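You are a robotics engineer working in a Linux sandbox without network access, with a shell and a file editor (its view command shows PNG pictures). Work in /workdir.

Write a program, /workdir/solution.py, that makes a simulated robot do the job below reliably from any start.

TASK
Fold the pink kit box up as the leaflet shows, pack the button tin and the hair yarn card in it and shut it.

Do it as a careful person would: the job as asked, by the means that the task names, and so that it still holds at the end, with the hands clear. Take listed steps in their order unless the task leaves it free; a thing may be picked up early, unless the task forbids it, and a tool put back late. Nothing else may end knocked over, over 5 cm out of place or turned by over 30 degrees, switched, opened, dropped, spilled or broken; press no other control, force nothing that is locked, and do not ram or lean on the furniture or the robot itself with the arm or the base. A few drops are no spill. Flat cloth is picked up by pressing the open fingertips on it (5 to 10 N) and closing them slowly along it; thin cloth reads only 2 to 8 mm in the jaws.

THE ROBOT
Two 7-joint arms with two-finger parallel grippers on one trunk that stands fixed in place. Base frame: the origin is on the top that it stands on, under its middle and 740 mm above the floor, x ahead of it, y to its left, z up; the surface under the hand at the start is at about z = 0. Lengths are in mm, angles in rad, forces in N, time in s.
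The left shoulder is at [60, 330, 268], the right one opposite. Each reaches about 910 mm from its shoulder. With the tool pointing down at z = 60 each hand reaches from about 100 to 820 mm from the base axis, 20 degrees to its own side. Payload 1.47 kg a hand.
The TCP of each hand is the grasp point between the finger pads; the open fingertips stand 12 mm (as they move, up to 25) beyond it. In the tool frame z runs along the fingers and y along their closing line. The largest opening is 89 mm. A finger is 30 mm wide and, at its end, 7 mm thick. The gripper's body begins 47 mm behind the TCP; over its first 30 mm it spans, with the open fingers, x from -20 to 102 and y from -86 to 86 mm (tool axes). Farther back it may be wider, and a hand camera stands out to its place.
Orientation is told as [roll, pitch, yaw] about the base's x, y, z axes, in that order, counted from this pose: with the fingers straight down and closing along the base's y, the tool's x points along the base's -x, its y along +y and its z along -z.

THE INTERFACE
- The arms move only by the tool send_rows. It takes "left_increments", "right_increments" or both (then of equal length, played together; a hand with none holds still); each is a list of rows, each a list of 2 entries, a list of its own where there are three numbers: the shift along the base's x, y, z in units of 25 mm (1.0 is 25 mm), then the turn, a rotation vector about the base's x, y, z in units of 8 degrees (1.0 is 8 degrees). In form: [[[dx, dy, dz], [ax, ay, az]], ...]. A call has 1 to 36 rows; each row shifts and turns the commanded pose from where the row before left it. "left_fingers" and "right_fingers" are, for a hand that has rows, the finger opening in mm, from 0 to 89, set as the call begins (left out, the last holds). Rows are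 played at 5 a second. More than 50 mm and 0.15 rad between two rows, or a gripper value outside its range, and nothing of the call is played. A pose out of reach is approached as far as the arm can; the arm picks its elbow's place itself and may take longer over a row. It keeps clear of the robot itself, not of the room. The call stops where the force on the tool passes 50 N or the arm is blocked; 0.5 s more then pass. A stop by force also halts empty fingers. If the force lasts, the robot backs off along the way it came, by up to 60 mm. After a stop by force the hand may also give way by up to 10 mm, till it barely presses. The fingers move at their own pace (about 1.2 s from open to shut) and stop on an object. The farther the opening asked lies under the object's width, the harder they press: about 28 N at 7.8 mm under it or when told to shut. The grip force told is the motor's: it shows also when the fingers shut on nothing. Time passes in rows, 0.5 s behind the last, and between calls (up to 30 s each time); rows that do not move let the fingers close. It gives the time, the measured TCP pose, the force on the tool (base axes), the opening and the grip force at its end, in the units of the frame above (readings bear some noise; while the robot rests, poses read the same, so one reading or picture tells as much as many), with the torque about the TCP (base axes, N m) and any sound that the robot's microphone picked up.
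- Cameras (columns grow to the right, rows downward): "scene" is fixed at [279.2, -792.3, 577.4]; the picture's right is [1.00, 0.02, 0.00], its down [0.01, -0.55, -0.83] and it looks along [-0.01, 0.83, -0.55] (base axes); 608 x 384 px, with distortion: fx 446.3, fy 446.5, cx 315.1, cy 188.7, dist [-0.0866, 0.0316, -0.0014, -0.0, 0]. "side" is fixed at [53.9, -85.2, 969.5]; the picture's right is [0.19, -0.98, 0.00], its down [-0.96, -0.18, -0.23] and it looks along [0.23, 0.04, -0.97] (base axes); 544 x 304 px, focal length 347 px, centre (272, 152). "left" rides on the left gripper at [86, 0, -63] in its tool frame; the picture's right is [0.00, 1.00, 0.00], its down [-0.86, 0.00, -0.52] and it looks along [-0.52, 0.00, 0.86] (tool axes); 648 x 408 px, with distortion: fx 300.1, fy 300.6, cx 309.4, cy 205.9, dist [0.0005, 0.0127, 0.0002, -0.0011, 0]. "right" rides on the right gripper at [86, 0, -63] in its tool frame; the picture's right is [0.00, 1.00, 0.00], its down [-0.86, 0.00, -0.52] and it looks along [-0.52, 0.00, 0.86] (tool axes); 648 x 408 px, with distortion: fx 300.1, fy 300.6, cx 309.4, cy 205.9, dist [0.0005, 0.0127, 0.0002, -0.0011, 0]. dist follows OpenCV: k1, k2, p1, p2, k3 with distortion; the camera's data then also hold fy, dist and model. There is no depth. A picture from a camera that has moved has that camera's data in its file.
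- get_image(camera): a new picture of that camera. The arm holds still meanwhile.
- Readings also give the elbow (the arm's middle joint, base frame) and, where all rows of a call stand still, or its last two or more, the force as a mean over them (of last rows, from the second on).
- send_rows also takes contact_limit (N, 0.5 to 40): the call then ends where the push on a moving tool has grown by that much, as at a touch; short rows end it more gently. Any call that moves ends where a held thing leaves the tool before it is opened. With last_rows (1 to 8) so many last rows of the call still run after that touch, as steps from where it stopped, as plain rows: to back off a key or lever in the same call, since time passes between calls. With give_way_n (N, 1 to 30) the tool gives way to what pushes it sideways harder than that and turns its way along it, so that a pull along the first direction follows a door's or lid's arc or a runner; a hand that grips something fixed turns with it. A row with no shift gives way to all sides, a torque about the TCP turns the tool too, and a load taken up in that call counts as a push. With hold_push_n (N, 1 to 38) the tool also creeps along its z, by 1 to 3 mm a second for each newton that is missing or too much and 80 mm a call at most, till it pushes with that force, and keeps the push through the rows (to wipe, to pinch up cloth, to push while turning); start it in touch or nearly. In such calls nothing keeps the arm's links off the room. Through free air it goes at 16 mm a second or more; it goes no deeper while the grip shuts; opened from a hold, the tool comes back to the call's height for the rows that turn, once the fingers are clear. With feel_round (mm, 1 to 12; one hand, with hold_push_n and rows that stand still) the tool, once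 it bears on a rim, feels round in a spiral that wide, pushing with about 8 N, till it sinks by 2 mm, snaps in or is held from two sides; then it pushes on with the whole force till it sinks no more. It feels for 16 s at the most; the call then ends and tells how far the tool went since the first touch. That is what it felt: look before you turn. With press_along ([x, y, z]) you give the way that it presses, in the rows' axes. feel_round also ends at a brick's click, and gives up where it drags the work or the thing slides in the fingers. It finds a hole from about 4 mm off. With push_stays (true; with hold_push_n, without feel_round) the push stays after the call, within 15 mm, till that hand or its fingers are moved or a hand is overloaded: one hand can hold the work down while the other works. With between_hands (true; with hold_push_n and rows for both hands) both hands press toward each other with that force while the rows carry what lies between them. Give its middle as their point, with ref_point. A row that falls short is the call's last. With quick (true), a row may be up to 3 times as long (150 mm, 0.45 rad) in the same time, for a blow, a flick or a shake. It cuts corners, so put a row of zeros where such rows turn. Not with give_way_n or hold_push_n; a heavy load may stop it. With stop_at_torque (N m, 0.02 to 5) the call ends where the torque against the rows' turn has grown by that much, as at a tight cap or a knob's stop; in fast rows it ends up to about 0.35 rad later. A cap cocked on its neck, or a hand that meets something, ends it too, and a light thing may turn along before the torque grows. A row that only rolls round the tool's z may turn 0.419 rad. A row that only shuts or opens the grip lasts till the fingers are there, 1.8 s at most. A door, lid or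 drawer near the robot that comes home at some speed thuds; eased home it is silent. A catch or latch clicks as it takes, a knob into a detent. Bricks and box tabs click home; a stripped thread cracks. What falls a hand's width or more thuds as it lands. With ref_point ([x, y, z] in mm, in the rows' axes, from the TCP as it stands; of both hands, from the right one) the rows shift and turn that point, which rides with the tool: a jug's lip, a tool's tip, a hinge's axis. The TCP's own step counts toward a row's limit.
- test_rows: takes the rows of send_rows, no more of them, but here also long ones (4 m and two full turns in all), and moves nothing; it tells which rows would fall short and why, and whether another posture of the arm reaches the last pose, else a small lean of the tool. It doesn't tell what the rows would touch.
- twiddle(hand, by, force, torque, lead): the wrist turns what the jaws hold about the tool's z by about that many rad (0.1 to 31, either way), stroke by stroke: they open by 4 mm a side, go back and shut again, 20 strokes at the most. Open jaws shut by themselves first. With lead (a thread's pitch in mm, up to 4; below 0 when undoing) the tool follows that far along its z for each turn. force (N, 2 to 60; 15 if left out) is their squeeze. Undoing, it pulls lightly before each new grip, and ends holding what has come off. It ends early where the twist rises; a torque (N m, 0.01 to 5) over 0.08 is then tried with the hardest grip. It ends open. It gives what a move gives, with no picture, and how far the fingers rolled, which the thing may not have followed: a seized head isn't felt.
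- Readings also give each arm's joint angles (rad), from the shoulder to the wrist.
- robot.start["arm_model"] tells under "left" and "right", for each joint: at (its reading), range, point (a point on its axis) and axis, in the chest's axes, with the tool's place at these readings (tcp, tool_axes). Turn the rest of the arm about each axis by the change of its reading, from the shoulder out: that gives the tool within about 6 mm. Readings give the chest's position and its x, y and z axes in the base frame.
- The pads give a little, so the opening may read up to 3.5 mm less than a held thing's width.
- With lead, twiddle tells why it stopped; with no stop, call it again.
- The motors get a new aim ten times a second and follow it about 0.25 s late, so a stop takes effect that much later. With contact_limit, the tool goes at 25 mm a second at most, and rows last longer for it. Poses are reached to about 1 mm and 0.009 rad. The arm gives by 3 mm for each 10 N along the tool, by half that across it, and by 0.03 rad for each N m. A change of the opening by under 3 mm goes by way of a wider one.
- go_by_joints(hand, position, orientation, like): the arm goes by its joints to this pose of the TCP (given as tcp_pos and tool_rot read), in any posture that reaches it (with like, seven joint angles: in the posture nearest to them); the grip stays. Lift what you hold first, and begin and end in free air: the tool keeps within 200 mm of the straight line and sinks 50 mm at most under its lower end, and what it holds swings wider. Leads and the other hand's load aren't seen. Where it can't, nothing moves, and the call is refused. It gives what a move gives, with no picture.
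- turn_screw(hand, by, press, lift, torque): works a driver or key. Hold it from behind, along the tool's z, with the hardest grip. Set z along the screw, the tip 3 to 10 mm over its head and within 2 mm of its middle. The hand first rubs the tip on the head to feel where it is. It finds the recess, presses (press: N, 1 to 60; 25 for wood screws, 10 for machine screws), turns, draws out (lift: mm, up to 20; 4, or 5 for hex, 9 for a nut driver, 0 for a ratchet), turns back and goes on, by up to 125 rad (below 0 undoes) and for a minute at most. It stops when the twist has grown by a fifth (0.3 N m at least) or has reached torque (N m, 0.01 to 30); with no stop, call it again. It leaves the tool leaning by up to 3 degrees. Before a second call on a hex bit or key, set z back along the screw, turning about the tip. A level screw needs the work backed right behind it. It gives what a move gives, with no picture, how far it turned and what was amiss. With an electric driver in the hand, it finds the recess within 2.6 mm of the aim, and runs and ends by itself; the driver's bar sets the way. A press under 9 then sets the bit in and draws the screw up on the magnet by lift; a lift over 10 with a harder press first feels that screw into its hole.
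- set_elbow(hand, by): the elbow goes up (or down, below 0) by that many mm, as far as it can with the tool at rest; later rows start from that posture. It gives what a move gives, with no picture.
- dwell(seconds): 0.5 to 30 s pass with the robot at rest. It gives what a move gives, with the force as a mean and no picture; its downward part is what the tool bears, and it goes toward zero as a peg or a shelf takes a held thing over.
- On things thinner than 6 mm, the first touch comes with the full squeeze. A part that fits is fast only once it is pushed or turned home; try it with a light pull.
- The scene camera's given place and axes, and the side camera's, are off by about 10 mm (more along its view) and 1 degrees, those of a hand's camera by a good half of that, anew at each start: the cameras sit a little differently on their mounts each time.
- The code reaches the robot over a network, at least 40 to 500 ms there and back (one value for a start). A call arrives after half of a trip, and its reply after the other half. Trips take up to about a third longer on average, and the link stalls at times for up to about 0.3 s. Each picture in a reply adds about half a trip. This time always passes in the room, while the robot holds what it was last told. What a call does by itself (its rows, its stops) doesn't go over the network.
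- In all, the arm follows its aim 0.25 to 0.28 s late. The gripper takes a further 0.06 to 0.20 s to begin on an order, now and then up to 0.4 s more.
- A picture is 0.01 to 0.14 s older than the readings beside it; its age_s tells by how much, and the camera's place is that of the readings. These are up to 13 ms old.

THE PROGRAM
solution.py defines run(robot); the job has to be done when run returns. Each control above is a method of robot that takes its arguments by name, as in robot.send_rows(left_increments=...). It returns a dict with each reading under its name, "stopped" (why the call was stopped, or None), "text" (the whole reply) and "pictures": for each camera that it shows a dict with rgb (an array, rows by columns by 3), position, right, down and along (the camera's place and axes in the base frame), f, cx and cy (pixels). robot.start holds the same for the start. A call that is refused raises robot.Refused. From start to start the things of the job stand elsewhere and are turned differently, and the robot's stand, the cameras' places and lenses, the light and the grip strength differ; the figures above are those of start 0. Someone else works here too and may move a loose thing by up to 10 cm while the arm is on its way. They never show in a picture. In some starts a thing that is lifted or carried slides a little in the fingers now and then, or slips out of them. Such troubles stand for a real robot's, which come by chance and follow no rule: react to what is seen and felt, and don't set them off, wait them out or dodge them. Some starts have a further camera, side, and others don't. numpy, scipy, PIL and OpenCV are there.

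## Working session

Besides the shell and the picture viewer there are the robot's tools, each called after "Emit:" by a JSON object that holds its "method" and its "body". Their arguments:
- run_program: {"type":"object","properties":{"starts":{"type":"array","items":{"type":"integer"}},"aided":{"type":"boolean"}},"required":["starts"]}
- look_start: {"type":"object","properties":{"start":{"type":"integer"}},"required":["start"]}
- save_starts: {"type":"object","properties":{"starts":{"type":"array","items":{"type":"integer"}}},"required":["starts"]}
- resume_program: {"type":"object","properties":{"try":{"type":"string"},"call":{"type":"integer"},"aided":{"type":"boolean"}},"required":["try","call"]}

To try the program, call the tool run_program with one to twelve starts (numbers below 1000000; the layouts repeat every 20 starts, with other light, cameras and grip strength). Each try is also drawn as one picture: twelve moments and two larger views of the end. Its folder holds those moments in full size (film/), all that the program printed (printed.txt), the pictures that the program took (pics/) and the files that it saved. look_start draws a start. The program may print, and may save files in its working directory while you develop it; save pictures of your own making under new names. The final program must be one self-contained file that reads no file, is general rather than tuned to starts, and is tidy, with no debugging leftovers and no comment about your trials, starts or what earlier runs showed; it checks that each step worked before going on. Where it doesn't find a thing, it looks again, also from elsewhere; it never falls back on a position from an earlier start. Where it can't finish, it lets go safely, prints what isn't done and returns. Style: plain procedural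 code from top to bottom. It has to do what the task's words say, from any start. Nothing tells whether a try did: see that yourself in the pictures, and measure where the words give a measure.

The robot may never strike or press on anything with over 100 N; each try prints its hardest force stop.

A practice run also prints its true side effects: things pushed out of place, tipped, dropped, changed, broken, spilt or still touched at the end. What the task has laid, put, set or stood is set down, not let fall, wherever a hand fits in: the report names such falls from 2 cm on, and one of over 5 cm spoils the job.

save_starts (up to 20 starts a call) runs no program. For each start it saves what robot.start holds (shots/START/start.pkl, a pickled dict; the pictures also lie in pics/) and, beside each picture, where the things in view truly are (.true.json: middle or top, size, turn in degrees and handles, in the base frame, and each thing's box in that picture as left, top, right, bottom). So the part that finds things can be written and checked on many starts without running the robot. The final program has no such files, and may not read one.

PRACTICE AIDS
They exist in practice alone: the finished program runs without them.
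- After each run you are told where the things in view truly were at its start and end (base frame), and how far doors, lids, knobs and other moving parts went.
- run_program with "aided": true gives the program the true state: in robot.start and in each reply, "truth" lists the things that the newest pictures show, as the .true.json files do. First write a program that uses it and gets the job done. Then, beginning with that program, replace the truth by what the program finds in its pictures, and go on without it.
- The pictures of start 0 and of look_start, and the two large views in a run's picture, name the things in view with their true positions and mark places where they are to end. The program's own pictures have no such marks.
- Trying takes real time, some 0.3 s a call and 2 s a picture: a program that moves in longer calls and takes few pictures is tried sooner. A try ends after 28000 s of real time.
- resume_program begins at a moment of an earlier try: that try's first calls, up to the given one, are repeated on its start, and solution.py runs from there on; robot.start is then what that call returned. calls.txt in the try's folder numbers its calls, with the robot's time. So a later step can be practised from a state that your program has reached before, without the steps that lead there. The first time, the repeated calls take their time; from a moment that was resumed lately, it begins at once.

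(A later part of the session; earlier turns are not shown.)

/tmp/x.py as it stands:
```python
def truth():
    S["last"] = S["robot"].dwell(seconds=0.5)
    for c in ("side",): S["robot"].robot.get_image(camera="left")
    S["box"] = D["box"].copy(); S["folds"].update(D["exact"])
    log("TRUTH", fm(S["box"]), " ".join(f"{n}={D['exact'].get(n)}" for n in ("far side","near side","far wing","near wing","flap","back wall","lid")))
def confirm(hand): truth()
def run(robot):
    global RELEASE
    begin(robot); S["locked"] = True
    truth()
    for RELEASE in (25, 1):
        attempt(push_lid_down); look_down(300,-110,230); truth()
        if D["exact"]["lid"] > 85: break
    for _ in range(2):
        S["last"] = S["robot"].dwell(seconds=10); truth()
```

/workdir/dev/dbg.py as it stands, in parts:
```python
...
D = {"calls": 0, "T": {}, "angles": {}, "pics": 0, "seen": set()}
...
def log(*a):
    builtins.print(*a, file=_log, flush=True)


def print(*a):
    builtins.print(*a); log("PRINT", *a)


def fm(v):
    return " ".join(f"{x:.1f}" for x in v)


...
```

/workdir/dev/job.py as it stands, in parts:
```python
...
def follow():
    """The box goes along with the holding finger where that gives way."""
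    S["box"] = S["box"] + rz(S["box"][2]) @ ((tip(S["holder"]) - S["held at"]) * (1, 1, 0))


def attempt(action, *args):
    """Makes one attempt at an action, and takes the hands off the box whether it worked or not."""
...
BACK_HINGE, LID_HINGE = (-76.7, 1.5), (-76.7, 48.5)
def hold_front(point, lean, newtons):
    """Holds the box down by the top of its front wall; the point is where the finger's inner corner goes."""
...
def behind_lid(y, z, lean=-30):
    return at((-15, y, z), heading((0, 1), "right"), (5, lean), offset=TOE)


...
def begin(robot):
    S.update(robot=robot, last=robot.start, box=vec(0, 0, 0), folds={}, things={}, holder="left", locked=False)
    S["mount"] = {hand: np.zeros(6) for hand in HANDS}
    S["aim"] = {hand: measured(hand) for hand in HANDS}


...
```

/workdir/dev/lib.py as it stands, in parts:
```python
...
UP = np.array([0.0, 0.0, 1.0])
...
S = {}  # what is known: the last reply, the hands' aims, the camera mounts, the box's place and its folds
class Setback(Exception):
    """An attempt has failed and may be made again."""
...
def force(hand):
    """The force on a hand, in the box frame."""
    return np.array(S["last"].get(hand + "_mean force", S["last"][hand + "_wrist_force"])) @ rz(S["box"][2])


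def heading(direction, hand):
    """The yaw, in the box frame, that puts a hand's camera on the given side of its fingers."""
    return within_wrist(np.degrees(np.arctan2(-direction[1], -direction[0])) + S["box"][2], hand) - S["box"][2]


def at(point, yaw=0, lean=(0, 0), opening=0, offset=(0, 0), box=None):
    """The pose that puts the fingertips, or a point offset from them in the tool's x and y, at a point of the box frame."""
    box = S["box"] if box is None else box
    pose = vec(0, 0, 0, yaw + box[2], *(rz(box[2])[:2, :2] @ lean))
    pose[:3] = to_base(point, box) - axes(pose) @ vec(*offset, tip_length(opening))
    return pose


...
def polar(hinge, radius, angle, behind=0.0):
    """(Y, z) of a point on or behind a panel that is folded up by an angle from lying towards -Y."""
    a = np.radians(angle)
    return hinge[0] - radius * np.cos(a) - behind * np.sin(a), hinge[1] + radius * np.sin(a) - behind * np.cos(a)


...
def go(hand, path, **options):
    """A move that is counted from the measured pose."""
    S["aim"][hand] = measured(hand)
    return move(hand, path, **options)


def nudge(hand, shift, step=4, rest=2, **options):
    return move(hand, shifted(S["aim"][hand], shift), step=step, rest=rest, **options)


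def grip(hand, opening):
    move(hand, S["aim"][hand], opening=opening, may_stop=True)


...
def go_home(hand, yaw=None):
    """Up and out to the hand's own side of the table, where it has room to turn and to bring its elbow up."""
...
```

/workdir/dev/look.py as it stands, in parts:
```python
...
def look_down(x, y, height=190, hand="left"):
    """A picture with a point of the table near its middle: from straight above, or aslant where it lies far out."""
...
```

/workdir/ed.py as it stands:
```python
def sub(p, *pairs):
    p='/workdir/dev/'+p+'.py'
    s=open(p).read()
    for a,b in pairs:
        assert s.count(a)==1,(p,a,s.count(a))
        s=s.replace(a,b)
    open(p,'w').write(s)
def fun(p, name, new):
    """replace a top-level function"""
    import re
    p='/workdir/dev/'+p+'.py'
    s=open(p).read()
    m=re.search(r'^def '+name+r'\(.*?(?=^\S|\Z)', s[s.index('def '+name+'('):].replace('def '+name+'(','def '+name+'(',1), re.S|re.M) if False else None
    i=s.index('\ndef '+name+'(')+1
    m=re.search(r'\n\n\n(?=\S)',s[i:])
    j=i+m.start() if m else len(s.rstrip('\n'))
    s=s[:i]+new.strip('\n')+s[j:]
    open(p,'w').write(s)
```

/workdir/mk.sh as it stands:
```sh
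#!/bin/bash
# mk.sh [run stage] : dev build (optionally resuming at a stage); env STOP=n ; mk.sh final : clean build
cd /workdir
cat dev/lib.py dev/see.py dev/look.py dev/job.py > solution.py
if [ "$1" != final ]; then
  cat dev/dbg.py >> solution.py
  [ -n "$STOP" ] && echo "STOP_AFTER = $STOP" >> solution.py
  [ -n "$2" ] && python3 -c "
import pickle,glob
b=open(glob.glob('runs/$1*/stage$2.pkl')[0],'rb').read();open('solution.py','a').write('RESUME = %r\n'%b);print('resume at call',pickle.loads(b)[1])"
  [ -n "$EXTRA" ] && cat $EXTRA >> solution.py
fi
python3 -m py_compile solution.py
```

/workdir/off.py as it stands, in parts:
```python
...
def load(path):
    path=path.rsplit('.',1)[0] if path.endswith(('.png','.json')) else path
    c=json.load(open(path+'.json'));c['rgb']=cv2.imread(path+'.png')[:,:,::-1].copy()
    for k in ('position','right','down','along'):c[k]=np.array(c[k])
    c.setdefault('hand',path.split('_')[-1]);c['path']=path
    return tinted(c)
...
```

```bash
cd /workdir; ls runs | tail -20; for r in 043_start0 045* 046*; do for d in runs/$r; do echo "== $d"; grep -nE "push_lid_down|TRUTH|FIT" $d/log.txt | tail -42 | cut -c1-170; done; done
```

```text
036_start7
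037_start0
037_start10
037_start3
037_start4
037_start6
037_start9
038_start7
039_start7
040_start7
041_start0
041_start6
041_start7
042_start0
043_start0
043_start3
043_start7
044_start7
045_start7
046_start7
== runs/043_start0
583:  FIT [551] inspect l 270.8 18.8 0.2 err -0.2 -0.3 0.2 ag 0.96 n248 d0.14 | 
595:  FIT [563] confirm r 272.2 15.6 0.4 err 0.2 -0.5 0.4 ag 0.94 n138 d0.35 | 
629:  FIT [597] inspect l 267.8 15.0 0.8 err 0.7 -1.1 0.0 ag 0.99 n268 d0.13 fw 88.1(86.8)+-0.5 | 
642:  FIT [608] confirm l 268.7 14.3 0.4 err 0.8 -1.7 -0.3 ag 0.99 n158 d0.22 | 
680:  FIT [646] inspect l 275.0 16.6 -0.2 err 0.1 -0.8 0.1 ag 0.99 n270 d0.14 nw 88.6(86.6)+-0.4 | 
685:  FIT [649] confirm l 274.0 19.6 -0.1 err -0.8 2.3 0.2 ag 0.87 n118 d0.15 | 
695:  FIT [659] inspect l 240.2 -6.4 30.0 err -0.2 -0.7 0.2 ag 0.98 n245 d0.13 | 
706:  FIT [670] confirm r 243.4 -6.6 29.7 err 2.3 -0.8 -0.1 ag 0.93 n112 d0.41 | 
739:  FIT [703] inspect l 243.1 -8.8 29.7 err 0.6 -3.2 -0.1 ag 0.94 n206 d0.22 flap 97.3(92.9)+-0.4 | 
746:  FIT [707] confirm l 241.7 -9.1 29.7 err -0.8 -2.8 -0.2 ag 0.84 n138 d0.18 | 
756:  FIT [717] confirm r 243.3 -7.0 29.6 err 1.1 -1.2 -0.1 ag 0.82 n42 d0.63 | 
773:  FIT [734] inspect l 243.8 -9.3 28.9 err 0.3 -1.6 0.0 ag 0.94 n202 d0.15 bw 34.7(34.5)+-0.2 | 
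779:  FIT [737] confirm l 241.5 -7.0 29.0 err -0.8 1.6 0.2 ag 0.90 n113 d0.16 | 
789:  FIT [747] inspect l 303.2 -109.2 20.0 err 0.8 -0.6 -0.1 ag 0.95 n207 d0.17 | 
809:  FIT [767] inspect l 303.8 -109.2 20.0 err 1.0 -0.2 -0.1 ag 0.79 n175 d0.17 | 
830:  FIT [784] inspect l 303.2 -110.2 20.2 err 0.1 -1.0 0.0 ag 0.90 n198 d0.16 | 
841:  FIT [790] confirm l 303.0 -112.2 20.2 err -0.6 -2.7 0.1 ag 0.97 n152 d0.17 | 
850:[799] shut_lid/push_lid_down | r -14.8 -235.8 57.4 F 0.2 0.6 -0.8  ['the right wrist leant on something, up to 18 N'] 
851:[800] shut_lid/push_lid_down | r -16.5 -75.1 152.7 F 0.4 -0.4 -0.5   lid=7.3 bw=89.8
852:[801] shut_lid/push_lid_down | r -14.7 -56.1 149.0 F 0.1 -1.1 0.3   lid=16.1 bw=90.6
853:[802] shut_lid/push_lid_down | r -14.9 -35.9 141.0 F 0.4 -1.0 0.3   lid=27.6
854:[803] shut_lid/push_lid_down | r -15.5 -18.6 129.6 F -0.0 -0.8 0.6   lid=38.6
855:[804] shut_lid/push_lid_down | r -15.3 -5.1 116.9 F 0.2 -0.6 0.4   lid=48.6
856:[805] shut_lid/push_lid_down | r -14.8 4.3 106.1 F 0.4 -0.7 0.2   lid=56.1
857:[806] shut_lid/push_lid_down | r -15.5 8.5 96.6 F 0.0 -0.2 0.8   lid=61.7
858:[807] shut_lid/push_lid_down | r -14.3 12.8 88.1 F 0.4 -0.3 1.3   lid=66.8 flap=96.9
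859:[808] shut_lid/push_lid_down | r -15.3 15.0 83.4 F 1.4 -1.3 1.8   lid=69.7 flap=103.2
860:[809] shut_lid/push_lid_down | r -15.8 17.5 76.2 F -0.2 -0.3 0.5   lid=73.9 flap=105.6
861:[810] shut_lid/push_lid_down | r -14.5 18.1 72.3 F -0.1 0.0 1.6   lid=76.2
862:[811] shut_lid/push_lid_down | r -15.5 19.5 68.0 F 1.3 -0.5 2.7   lid=79.3 flap=108.0
863:[812] shut_lid/push_lid_down | l 41.2 152.2 92.9 F 0.8 0.0 -0.5   flap=96.5
864:[813] shut_lid/push_lid_down | r -14.2 20.8 61.7 F -0.4 -0.2 1.2   lid=82.8 flap=95.4 nw=87.4
865:[814] shut_lid/push_lid_down | r -14.9 20.7 57.1 F -0.2 -0.5 0.8   lid=85.6 flap=93.8
866:[815] shut_lid/push_lid_down | r -15.3 21.7 53.3 F -0.5 -0.2 1.0   lid=87.8 flap=92.9 fw=87.5
867:[816] shut_lid/push_lid_down | r -15.9 21.0 50.3 F 0.9 0.4 1.5   lid=89.5
868:[817] shut_lid/push_lid_down | r -15.2 20.7 48.5 F -0.9 0.5 2.2   lid=90.8 fs=89.2
869:[818] shut_lid/push_lid_down | r -14.3 21.6 46.0 F -0.3 -0.5 3.0   lid=92.1 ns=89.5
875:  FIT [824] inspect l 300.9 -108.4 17.6 err -1.4 2.3 -2.3 ag 0.51 n32 d0.56 lid 11.1(54.6)+-0.2 | 
876:  FIT [824] inspect l 404.1 -285.8 26.4 err 35.3 -199.7 6.5 ag 0.35 n26 d2.37 lid 85.4(54.6)+-0.8 | 
878:  FIT [826] inspect l 304.0 -110.1 19.9 err 0.9 -0.4 0.0 ag 0.74 n53 d0.64 lid 4.3(54.6)+-0.3 | 
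879:  FIT [826] inspect l 308.2 -121.4 19.9 err 1.0 -12.5 0.0 ag 0.77 n47 d1.24 lid 9.0(54.6)+-0.5 | 
881:  FIT [828] inspect l 300.7 -113.5 19.9 err -3.3 -2.5 0.0 ag 0.82 n64 d0.72 lid -3.2(54.6)+-3.7 | 
== runs/045_start7
2:TRUTH 298.9 -111.3 19.7 far side=90.2 near side=90.2 far wing=None near wing=86.4 flap=88.0 back wall=35.1 lid=0.0
8:TRUTH 299.0 -111.3 19.7 far side=90.2 near side=90.2 far wing=86.6 near wing=86.4 flap=88.0 back wall=35.1 lid=0.0
48:TRUTH 296.1 -115.9 17.3 far side=88.8 near side=88.7 far wing=86.5 near wing=86.3 flap=85.1 back wall=34.8 lid=-0.2
51:TRUTH 296.5 -116.2 17.2 far side=88.8 near side=88.7 far wing=86.5 near wing=86.3 flap=85.1 back wall=34.3 lid=-0.2
53:TRUTH 296.5 -116.2 17.2 far side=88.8 near side=88.7 far wing=86.5 near wing=86.3 flap=85.1 back wall=34.3 lid=-0.2
61:[56] push_lid_down/go_home | r 110.6 -331.3 241.0 F 0.7 -0.8 0.4 w40.2 g0.1 j -0.1 -0.1 -0.0   
62:[57] push_lid_down | r -14.2 -237.8 57.0 F -0.1 -0.1 -0.2   
63:[58] push_lid_down | r -18.1 -73.3 151.0 F 0.7 -0.7 0.1   lid=8.6 bw=90.5 nbe=90.0
64:[59] push_lid_down | r -14.8 -57.4 150.8 F 0.3 -1.0 -0.1   lid=15.8
65:[60] push_lid_down | r -15.5 -34.1 140.6 F -0.2 -1.1 0.2   lid=29.8
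66:[61] push_lid_down | r -14.3 -19.1 129.5 F 0.1 -0.6 0.3   lid=39.7
67:[62] push_lid_down | r -15.1 -5.2 116.7 F 0.7 -0.2 0.7   lid=49.6
68:[63] push_lid_down | r -15.1 3.2 106.2 F 0.5 -0.7 0.9   lid=56.5
69:[64] push_lid_down | r -15.0 9.3 96.1 F 0.8 -0.4 0.6   lid=62.9
70:[65] push_lid_down | r -14.7 13.4 88.6 F 0.5 -1.7 1.4   lid=67.2 flap=90.0
71:[66] push_lid_down | r -15.7 15.3 81.9 F 0.0 -0.6 2.0   lid=70.8 flap=98.5 ffe=89.7
72:[67] push_lid_down | r -15.5 16.6 77.6 F 0.3 -0.5 0.5   lid=73.4 flap=100.1
73:[68] push_lid_down | r -15.4 18.3 71.2 F -0.0 -0.7 1.1   lid=77.4 flap=99.2 nw=87.2
74:[69] push_lid_down | r -15.4 19.3 68.4 F -0.2 -0.6 1.3   lid=79.2 fw=87.3
75:[70] push_lid_down | l 42.7 151.6 91.9 F 0.4 -0.2 0.3   flap=96.7 fw=89.5
76:[71] push_lid_down | r -14.5 21.1 61.8 F -0.1 -0.1 1.1   lid=82.8 flap=95.3
77:[72] push_lid_down | r -15.8 20.9 57.0 F -0.4 0.1 0.3   lid=85.8 flap=93.6
78:[73] push_lid_down | r -15.2 20.7 53.6 F 0.5 -0.5 0.8   lid=87.7 flap=92.3
79:[74] push_lid_down | r -15.1 21.8 50.1 F 0.3 -0.3 0.9   lid=89.5 flap=90.8
80:[75] push_lid_down | r -14.2 21.4 48.5 F -0.1 0.3 1.5   lid=90.8 flap=89.5
81:[76] push_lid_down | r -14.7 20.9 46.2 F 0.3 0.4 3.4   lid=92.3 flap=88.5
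84:TRUTH 303.2 -139.5 16.8 far side=89.4 near side=89.4 far wing=86.8 near wing=87.4 flap=88.1 back wall=85.3 lid=55.2
86:TRUTH 303.2 -139.5 16.8 far side=89.4 near side=89.4 far wing=86.8 near wing=87.4 flap=88.1 back wall=85.3 lid=55.2
88:TRUTH 303.2 -139.5 16.8 far side=89.4 near side=89.4 far wing=86.8 near wing=87.4 flap=88.1 back wall=85.3 lid=55.2
== runs/046_start7
2:TRUTH 298.9 -111.3 19.7 far side=90.2 near side=90.2 far wing=None near wing=86.4 flap=88.0 back wall=35.1 lid=0.0
9:TRUTH 299.0 -111.3 19.7 far side=90.2 near side=90.2 far wing=86.6 near wing=86.4 flap=88.0 back wall=35.1 lid=0.0
17:[15] push_lid_down | r -15.6 -237.8 61.7 F 0.1 0.8 0.4   
18:[16] push_lid_down | r -14.8 -91.0 154.0 F 0.3 -0.3 -0.1   lid=6.3 bw=85.6 nbe=89.3 fbe=89.3
19:[17] push_lid_down | r -14.7 -75.3 152.6 F 0.4 -0.6 0.3   lid=7.6 bw=90.4
20:[18] push_lid_down | r -15.6 -53.3 148.3 F 0.2 -1.0 0.6   lid=18.6 nbe=90.0 fbe=90.0
21:[19] push_lid_down | r -15.8 -32.0 138.4 F 0.2 -0.9 0.3   lid=31.3
22:[20] push_lid_down | r -15.3 -19.7 130.9 F 0.4 -0.7 0.0   lid=38.8
23:[21] push_lid_down | r -14.9 -14.0 127.0 F 0.5 -0.9 0.5   lid=42.3
24:[22] push_lid_down | r -15.7 -9.6 121.1 F 0.4 -1.2 0.6   lid=46.3
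25:[23] push_lid_down | r -15.0 -2.5 113.5 F -0.2 -0.4 0.8   lid=51.8 nw=88.0 fw=88.0
26:[24] push_lid_down | r -15.1 4.5 105.0 F 0.2 -0.7 0.5   lid=57.6
27:[25] push_lid_down | r -15.5 9.9 94.3 F 0.2 -0.1 1.0   lid=63.8
28:[26] push_lid_down | r -15.3 13.4 88.6 F 0.2 -1.4 1.7   lid=67.3 flap=92.8
29:[27] push_lid_down | r -14.9 15.4 82.3 F 0.2 -0.3 1.0   flap=101.2 lid=71.0
30:[28] push_lid_down | r -14.3 16.4 77.4 F 0.3 -0.2 0.9   lid=73.5
31:[29] push_lid_down | r -16.4 18.8 71.3 F 0.9 -0.5 1.6   lid=77.5
32:[30] push_lid_down | r -14.8 19.1 67.8 F 0.0 -0.6 1.6   lid=79.8
33:[31] push_lid_down | l 44.7 149.8 92.0 F 1.0 -0.2 -0.9   flap=96.4 fw=89.5
34:[32] push_lid_down | r -15.0 21.2 62.0 F -0.2 -0.1 0.5   lid=82.9 flap=95.3
35:[33] push_lid_down | r -15.2 21.1 58.0 F 0.1 -0.1 0.4   lid=85.2 flap=94.0
36:[34] push_lid_down | r -15.4 20.7 53.6 F 0.5 -0.5 0.7   lid=88.1 flap=91.9
37:[35] push_lid_down | r -15.4 20.5 49.5 F 0.5 -0.2 0.6   lid=90.4 flap=89.9
38:[36] push_lid_down | r -14.0 21.5 48.4 F 0.3 -0.4 1.1   
39:[37] push_lid_down | r -16.1 21.0 46.2 F 0.6 0.3 3.0   lid=92.7 flap=88.5
40:[38] push_lid_down/nudge | r -15.9 21.6 56.5 F -0.2 -0.2 -0.1   lid=91.0 bw=87.1
47:TRUTH 298.2 -111.2 19.2 far side=90.2 near side=90.1 far wing=87.8 near wing=87.8 flap=88.3 back wall=87.1 lid=91.0
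50:TRUTH 298.2 -111.2 19.2 far side=90.2 near side=90.1 far wing=87.8 near wing=87.8 flap=88.3 back wall=87.1 lid=91.0
53:TRUTH 298.2 -111.2 19.2 far side=90.2 near side=90.1 far wing=87.8 near wing=87.8 flap=88.3 back wall=87.1 lid=91.0
```

```bash
cd /workdir; sed -n 80,88p runs/045_start7/log.txt | cut -c1-220; sed -n 868,875p runs/043_start0/log.txt | cut -c1-220; sed -n 38,48p runs/046_start7/log.txt | cut -c1-220; ls runs/045_start7 runs/045_start7/film; cat runs/045_start7/calls.txt | tail -12 | cut -c1-200
```

```text
[75] push_lid_down | r -14.2 21.4 48.5 F -0.1 0.3 1.5   lid=90.8 flap=89.5
[76] push_lid_down | r -14.7 20.9 46.2 F 0.3 0.4 3.4   lid=92.3 flap=88.5
[77] rise | r -16.5 20.6 89.5 F 0.3 0.0 -0.2   lid=76.0 bw=85.3 nbe=89.2
[78] go_home | r 111.2 -332.3 238.8 F -0.6 -0.6 0.4 j -0.2 -0.1 0.0   lid=55.2 fbe=86.7
TRUTH 303.2 -139.5 16.8 far side=89.4 near side=89.4 far wing=86.8 near wing=87.4 flap=88.1 back wall=85.3 lid=55.2
[79]    
TRUTH 303.2 -139.5 16.8 far side=89.4 near side=89.4 far wing=86.8 near wing=87.4 flap=88.1 back wall=85.3 lid=55.2
[80]    
TRUTH 303.2 -139.5 16.8 far side=89.4 near side=89.4 far wing=86.8 near wing=87.4 flap=88.1 back wall=85.3 lid=55.2
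[817] shut_lid/push_lid_down | r -15.2 20.7 48.5 F -0.9 0.5 2.2   lid=90.8 fs=89.2
[818] shut_lid/push_lid_down | r -14.3 21.6 46.0 F -0.3 -0.5 3.0   lid=92.1 ns=89.5
[819] shut_lid/rise | r -13.5 21.4 88.1 F 0.0 0.0 -0.6   lid=76.3 bw=85.4
[820] shut_lid/go_home | r 83.7 -339.2 240.7 F 0.1 -0.6 -0.1 j 0.0 -0.1 -0.2   fw=86.8 lid=54.6
[821] hover/go_home | l 290.0 268.7 241.0 F -0.0 -0.3 -0.5 j 0.1 -0.2 0.1   
[822] hover/go_home | l 289.3 268.6 240.5 F 0.0 -0.4 0.3 j 0.2 -0.2 0.1   
[823] look_down/hover | l 122.8 8.5 189.6 F -0.1 -0.5 -0.3 j 0.5 0.2 0.4   fbe=88.1 nw=86.7 bw=52.0
  FIT [824] inspect l 300.9 -108.4 17.6 err -1.4 2.3 -2.3 ag 0.51 n32 d0.56 lid 11.1(54.6)+-0.2 | 
[36] push_lid_down | r -14.0 21.5 48.4 F 0.3 -0.4 1.1   
[37] push_lid_down | r -16.1 21.0 46.2 F 0.6 0.3 3.0   lid=92.7 flap=88.5
[38] push_lid_down/nudge | r -15.9 21.6 56.5 F -0.2 -0.2 -0.1   lid=91.0 bw=87.1
[39] rise | r -15.4 21.0 89.8 F -0.2 0.5 0.6   
[40] go_home | r 92.0 -337.4 240.7 F 0.5 -0.7 0.7 j -0.2 -0.1 0.0   
[41] hover/go_home | l 287.6 269.6 240.7 F -0.6 0.0 -0.2 j 0.1 -0.2 0.1   
[42] hover/go_home | l 286.6 269.6 241.0 F 0.6 -0.2 -0.1 j 0.1 -0.2 0.1   
[43] look_down/hover | l 78.6 -26.7 232.2 F -0.3 -0.8 0.3 j 0.5 0.7 0.5   
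[45] truth   
TRUTH 298.2 -111.2 19.2 far side=90.2 near side=90.1 far wing=87.8 near wing=87.8 flap=88.3 back wall=87.1 lid=91.0
[46]    
runs/045_start7:
calls.txt
film
film.png
log.txt
printed.txt
solution.py

runs/045_start7/film:
00_718s.png
01_718s.png
02_757s.png
03_757s.png
04_799s.png
05_799s.png
06_846s.png
07_846s.png
08_904s.png
09_904s.png
10_920s.png
11_920s.png
427 870.5 s send_rows
428 873.5 s send_rows
429 875.1 s send_rows
430 876.7 s send_rows
431 878.3 s send_rows
432 879.9 s send_rows
433 881.4 s send_rows
434 883.1 s send_rows
435 884.5 s send_rows
436 887.9 s send_rows
437 903.9 s dwell
438 919.8 s dwell
```

```bash
cd /workdir; cp -r dev old/dev_ctx5
python3 - <<'E'
exec(open('/workdir/ed.py').read())
fun('job','push_lid_down','''
def push_lid_down():
    """Swings the lid over, tucks the flap in with one finger while the other holds the lid, and presses the lid home."""
    def on_lid(wall, lid, behind=1.5):
        return behind_lid(*polar(polar(BACK_HINGE, 47, wall), 113, wall + lid, behind))

    def astride(lid, radius, tilt, opening=34):
        point = (-15, *polar(LID_HINGE, radius, 90 + lid, 1.5))
        return at(point, heading((-1, 0), "right"), (0, lid - 90 + tilt), opening, (0, -opening / 2))

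    def ease(goals, most):
        for goal in goals:
            follow()
            go("right", goal(), step=8, rest=2)
            if np.linalg.norm(force("right")) > most:
                raise Setback("the lid does not go down")

    hold_front((45, 71.5, 62), (25, 22), 26)
    go_home("right", behind_lid(0, 0)[3])
    wall, lid = S["folds"]["back wall"], S["folds"].get("lid", 0)
    start = on_lid(wall, lid, 30)
    go("right", [behind_lid(-270, 200, -20), behind_lid(-270, start[2] - 20), start], opening=0, step=20)
    go("right", [on_lid(angle, lid) for angle in np.linspace(wall, 90, 5)], step=12, rest=2)
    ease([lambda a=a: on_lid(90, a) for a in (8, 20, 32, 39, 42, 45, 48, 52, 57) if a > lid], 7)
    ease([lambda: astride(57, 124, 0, 0)], 7)
    grip("right", 34)
    ease([lambda k=k: astride(*k) for k in ((57, 123, 0), (57, 123, 20), (57, 123, 40), (60, 108, 40), (68, 108, 40), (73, 108, 40), (77.5, 108, 40),
        (77.5, 124, 40), (78, 124, 20), (79, 124, -5), (85, 124, -5), (89, 124, -5), (91.5, 124, -5))], 14)
    nudge("right", 20 * UP, step=1.5)
    S["folds"].update({"back wall": 87, "lid": 91, "flap": 89})
''')
E
python3 - <<'E'
import pickle
k,c,s,d=pickle.load(open('/workdir/runs/043_start7/stage1.pkl','rb'))
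print({h:m.round(3).tolist() for h,m in s['mount'].items()})
E
ls runs/043_start7/*.pkl
cat > /tmp/base.py <<'E'
def truth():
    S["last"] = S["robot"].dwell(seconds=0.5)
    S["robot"].robot.get_image(camera="left")
    S["box"] = D["box"].copy(); S["folds"].update(D["exact"])
    log("TRUTH", fm(S["box"]), " ".join(f"{n}={D['exact'].get(n)}" for n in ("far side","near side","far wing","near wing","flap","back wall","lid")))
def confirm(hand): truth()
E
cat /tmp/base.py > /tmp/x.py; cat >> /tmp/x.py <<'E'
def run(robot):
    begin(robot); S["locked"] = True
    truth()
    attempt(push_lid_down); look_down(300,-110,230); truth()
    S["last"] = S["robot"].dwell(seconds=10); truth()
E
EXTRA=/tmp/x.py ./mk.sh
```

```text
{'left': [3.744, 6.065, 6.117, 0.03, 0.087, 0.345], 'right': [-2.478, 1.436, -2.261, 0.09, 0.054, 0.854]}
runs/043_start7/stage0.pkl
runs/043_start7/stage1.pkl
runs/043_start7/stage2.pkl
runs/043_start7/stage3.pkl
```

Emit:
{"method": "resume_program", "body": {"try": "036_start7", "call": 358, "aided": true}}

```text
start 7: the program ran to its end; ended at 854 s after 57 calls; force stops 0; side effects: none; picture: runs/047_start7/film.png
truly, at the start (base frame, mm): pink kit box middle [283.0, -113.0, 2.0], turned 166.0 degrees; button tin middle [521.0, 6.0, 10.0], turned 100.0 degrees; pink kit box inside top [283.0, -114.0, 3.0], turned 166.0 degrees; hair yarn card middle [473.0, -210.0, 10.0], turned -64.0 degrees; kit box leaflet middle [678.0, -223.0, 133.0], turned -99.0 degrees; pink kit box inner wall middle [322.0, 36.0, 2.0], turned to 0.0 degrees (shut 90.0, open 0.0); pink kit box wall top middle [315.0, 11.0, 2.0], turned to -0.0 degrees (shut 90.0, open 0.0); pink kit box left lid wing middle [321.0, -327.0, 2.0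], turned to 0.0 degrees (shut 90.0, open 0.0); pink kit box left front ear middle [406.0, -38.0, 2.0], turned to -0.0 degrees (shut 90.0, open 0.0); thumb nut middle [440.0, 184.0, 8.0], turned -99.0 degrees; pink kit box front wall middle [308.0, -15.0, 2.0], turned to -0.0 degrees (shut 90.0, open 0.0); thread guide ring middle [315.0, 189.0, 6.0], turned -99.0 degrees; pink kit box left back ear middle [355.0, -234.0, 2.0], turned to 0.0 degrees (shut 90.0, open 0.0); thick mast rod middle [445.0, 275.0, 54.0], turned -99.0 degrees; spool pin middle [390.0, 283.0, 40.0], turned -99.0 degrees; white mast rod middle [499.0, 266.0, 53.0], turned -99.0 degrees
truly, at the end (base frame, mm): pink kit box middle [300.0, -114.0, 2.0], turned -162.0 degrees; button tin middle [521.0, 6.0, 10.0], turned 100.0 degrees; pink kit box inside top [301.0, -116.0, 3.0], turned -162.0 degrees; hair yarn card middle [473.0, -210.0, 10.0], turned -64.0 degrees; pink kit box left lid wing middle [371.0, -95.0, 33.0], turned to 87.8 degrees (shut 90.0, open 0.0); pink kit box lid middle [303.0, -121.0, 50.0], turned to 91.3 degrees (shut 90.0, open 0.0); pink kit box left side middle [373.0, -90.0, 25.0], turned to 90.1 degrees (shut 90.0, open 0.0); pink kit box wall top middle [277.0, -44.0, 49.0], turned to 80.6 degrees (shut 90.0, open 0.0); pink kit box back wall middle [325.0, -188.0, 25.0], turned to 87.2 degrees (shut 90.0, open 0.0); pink kit box lid flap middle [280.0, -52.0, 33.0], turned to 88.1 degrees (shut 90.0, open 0.0); pink kit box inner wall middle [279.0, -48.0, 26.0], turned to 98.5 degrees (shut 90.0, open 0.0); pink kit box front wall middle [276.0, -41.0, 25.0], turned to 89.5 degrees (shut 90.0, open 0.0); pink kit box right back ear middle [276.0, -200.0,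 25.0], turned to 89.4 degrees (shut 90.0, open 0.0); pink kit box right lid wing middle [233.0, -140.0, 33.0], turned to 87.8 degrees (shut 90.0, open 0.0); pink kit box right side middle [228.0, -138.0, 25.0], turned to 90.1 degrees (shut 90.0, open 0.0); kit box leaflet middle [678.0, -223.0, 133.0], turned -99.0 degrees
truly, parts that move: pink kit box inner wall turns from 90 (shut) to 0 (open) degrees: 0 at the start, 0 to 98.5 on the way, 98.5 at the end; pink kit box wall top turns from 90 (shut) to 0 (open) degrees: -0 at the start, -0 to 80.7 on the way, 80.6 at the end; pink kit box left lid wing turns from 90 (shut) to 0 (open) degrees: 0 at the start, 0 to 88 on the way, 87.8 at the end; pink kit box left front ear turns from 90 (shut) to 0 (open) degrees: -0 at the start, -0 to 89.6 on the way, 89.6 at the end; pink kit box front wall turns from 90 (shut) to 0 (open) degrees: -0 at the start, -0 to 90.5 on the way, 89.5 at the end; pink kit box left back ear turns from 90 (shut) to 0 (open) degrees: 0 at the start, 0 to 90 on the way, 89.4 at the end; pink kit box lid flap turns from 90 (shut) to 0 (open) degrees: 88 at the start, 87.9 to 107.7 on the way, 88.1 at the end; pink kit box left side turns from 90 (shut) to 0 (open) degrees: 90.2 at the start, 90.1 to 90.2 on the way, 90.1 at the end
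```

```bash
cd /workdir; cut -c1-200 runs/047_start7/log.txt
```

```text
[1] truth   wt=80.7 iw=98.3 fw=89.5 ffe=89.6 flap=88.0 fs=90.2 ns=90.2 fbe=85.7 nbe=86.7 nw=86.4 bw=35.1
TRUTH 298.9 -111.3 19.7 far side=90.2 near side=90.2 far wing=None near wing=86.4 flap=88.0 back wall=35.1 lid=0.0
[2] hold_front/go_home | r 94.2 -338.7 240.2 F -0.3 -0.5 -1.0 j 0.7 -0.1 -0.8   fw=86.6
[3] hold_front/go_home | r 93.8 -339.0 239.9 F -0.3 1.0 -0.2 j -0.1 -0.1 -0.0   
[4] hover/go_home | l 289.7 271.0 241.9 F -0.3 -0.4 0.0 w45.1 g0.1 j -1.3 -0.7 1.2   
[5] hover/go_home | l 289.7 271.3 241.8 F -0.3 -0.3 0.0 w45.8 g0.1 j -0.3 -0.2 0.4   
[6] hold_front/hover | l 43.2 83.9 134.3 F -0.3 -0.8 -0.2 j 0.1 -0.1 0.6   
[7] confirm/truth   
TRUTH 299.0 -111.3 19.7 far side=90.2 near side=90.2 far wing=86.6 near wing=86.4 flap=88.0 back wall=35.1 lid=0.0
[8] hold_front/hover | l 44.4 86.4 88.4 F 0.2 0.1 -0.4 j 0.1 0.0 0.6   
[9] hold_front/lower | l 43.4 85.2 56.9 F -0.3 1.0 0.8   
[10] hold_front/bear_down | l 44.3 85.1 48.1 F 0.6 1.1 2.2 STOP stopped in row 4 (left hand): the force on the tool changed by as much as was asked; the c  
[11] bear_down/nudge | l 44.1 84.2 46.6 F -0.8 1.5 11.4   fw=90.2
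[12] press/nudge | l 44.3 83.8 46.4 F -1.6 3.7 17.4   
[13] press/nudge | l 44.3 83.8 46.4 F -2.5 2.7 17.3   
[14] press/nudge | l 44.3 83.6 46.3 F -2.4 4.0 19.8   
[15] hold_front/bear_down | l 44.4 83.6 46.2 F -3.1 6.4 25.3   
[16] push_lid_down | r -14.9 -236.9 61.8 F -0.3 -0.6 -0.3   
[17] push_lid_down | r -16.8 -91.7 153.4 F 0.4 -0.2 0.1   lid=6.4 bw=85.7 nbe=89.3 fbe=89.3
[18] push_lid_down/ease | r -14.2 -75.9 152.8 F 0.2 -0.5 -0.4   lid=7.4 bw=90.5
[19] push_lid_down/ease | r -15.7 -52.9 148.4 F -0.2 -1.3 -0.3   lid=18.9 nbe=90.0 fbe=90.0
[20] push_lid_down/ease | r -15.8 -30.0 137.1 F 0.6 -1.0 0.1   lid=32.1
[21] push_lid_down/ease | r -14.7 -20.0 130.5 F -0.4 -0.7 0.3   lid=38.3
[22] push_lid_down/ease | r -15.7 -15.6 125.6 F 0.5 -1.1 0.4   lid=41.5
[23] push_lid_down/ease | r -15.1 -10.2 122.5 F 0.0 -0.1 0.4   lid=44.4
[24] push_lid_down/ease | r -15.9 -7.1 117.9 F 0.2 -0.5 0.1   lid=47.4 nw=87.5 fw=87.5
[25] push_lid_down/ease | r -14.8 -1.5 111.1 F 0.0 -0.6 0.6   lid=51.7
[26] push_lid_down/ease | r -16.1 4.1 103.8 F 0.1 -0.7 1.1   lid=56.4
[27] push_lid_down/ease | r -15.1 25.6 117.2 F 0.2 -0.3 0.9   
[28] push_lid_down/grip | r -15.1 25.6 117.3 F 0.1 -0.2 0.8 w33.8 g0.3   
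[29] push_lid_down/ease | r -14.9 39.9 125.8 F -0.4 -0.3 0.7 w33.8 g0.0   
[30] push_lid_down/ease | r -16.0 43.5 120.7 F -0.3 -0.2 0.8 w33.8 g0.4   
[31] push_lid_down/ease | r -14.3 42.5 114.9 F 0.1 -0.8 0.8 w33.8 g0.3   
[32] push_lid_down/ease | r -14.4 32.5 101.9 F 1.1 1.2 1.6 w34.5 g0.6   flap=101.8 lid=67.1 nbe=89.2 bw=83.4 fbe=89.2
[33] push_lid_down/ease | r -15.7 38.1 84.7 F 0.0 0.5 0.7 w34.5 g0.5   flap=107.7 lid=73.4 bw=84.8
[34] push_lid_down/ease | r -14.1 41.6 74.7 F -0.9 0.7 0.6 w34.1 g0.4   flap=106.8 lid=77.6 bw=85.6
  NEAR right {'hands': (5, '1/2', [[-40, 8, -95], [0, -28, -68]])}
[35] push_lid_down/ease | r -15.5 44.4 65.3 F 1.4 0.5 0.8 w34.4 g1.0   flap=106.0 lid=81.2 bw=86.3
  NEAR right {'hands': (5, '1/3', [[-40, 8, -95], [0, -28, -68]])}
[36] push_lid_down/ease | r -14.8 59.1 69.9 F -0.0 0.0 0.3 w33.9 g0.1   flap=96.3 lid=77.9 bw=88.9
  NEAR right {'hands': (6, '0/3', [[-40, 8, -95], [0, -28, -68]])}
[37] push_lid_down/ease | r -14.4 60.2 72.2 F 0.0 -0.3 0.4 w33.9 g0.0   lid=79.5
[38] push_lid_down/ease | r -14.9 62.0 78.0 F 0.0 0.4 0.4 w33.9 g0.1   lid=80.3
[39] push_lid_down/ease | r -14.9 63.0 63.3 F -0.1 0.2 0.8 w33.9 g0.1   flap=93.3 lid=86.2
[40] push_lid_down/ease | r -16.2 64.3 54.6 F -0.1 0.5 0.8 w33.9 g0.0   flap=91.6 lid=88.8 bw=90.1
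[41] push_lid_down/ease | r -15.0 64.3 47.7 F -0.0 0.3 0.2 w33.9 g0.2   flap=88.5 lid=91.8
[42] push_lid_down/nudge | r -14.1 65.0 67.2 F -0.0 -0.1 0.0 w33.9 g0.1   bw=87.8
[43] rise | r -13.8 65.6 90.9 F 0.3 -1.0 0.3 w33.9 g0.1   
[44] go_home | r 88.3 -339.6 240.8 F 0.3 0.1 -0.3 w33.9 g0.2 j 0.9 -0.2 -1.0   
[45] go_home | r 88.6 -339.6 240.6 F 0.5 -0.1 0.6 w33.9 g0.0 j -0.0 -0.1 -0.1   
[46] rise | l 40.3 87.2 78.1 F 0.6 0.4 -0.8   fw=89.5
[47] hover/go_home | l 288.1 272.9 240.9 F -0.9 0.1 0.9 j 0.1 -0.2 0.1   
[48] hover/go_home | l 288.4 273.5 241.5 F 0.1 -0.0 -0.1 j 0.1 -0.2 0.1   
[49] look_down/hover | l 76.0 -23.5 233.6 F -0.1 -0.1 0.2 j 0.5 0.7 0.4   
[51] truth   
TRUTH 300.4 -114.0 18.4 far side=90.1 near side=90.1 far wing=87.8 near wing=87.8 flap=88.1 back wall=87.2 lid=91.3
[52]    
[53] truth   
TRUTH 300.4 -114.0 18.4 far side=90.1 near side=90.1 far wing=87.8 near wing=87.8 flap=88.1 back wall=87.2 lid=91.3
```

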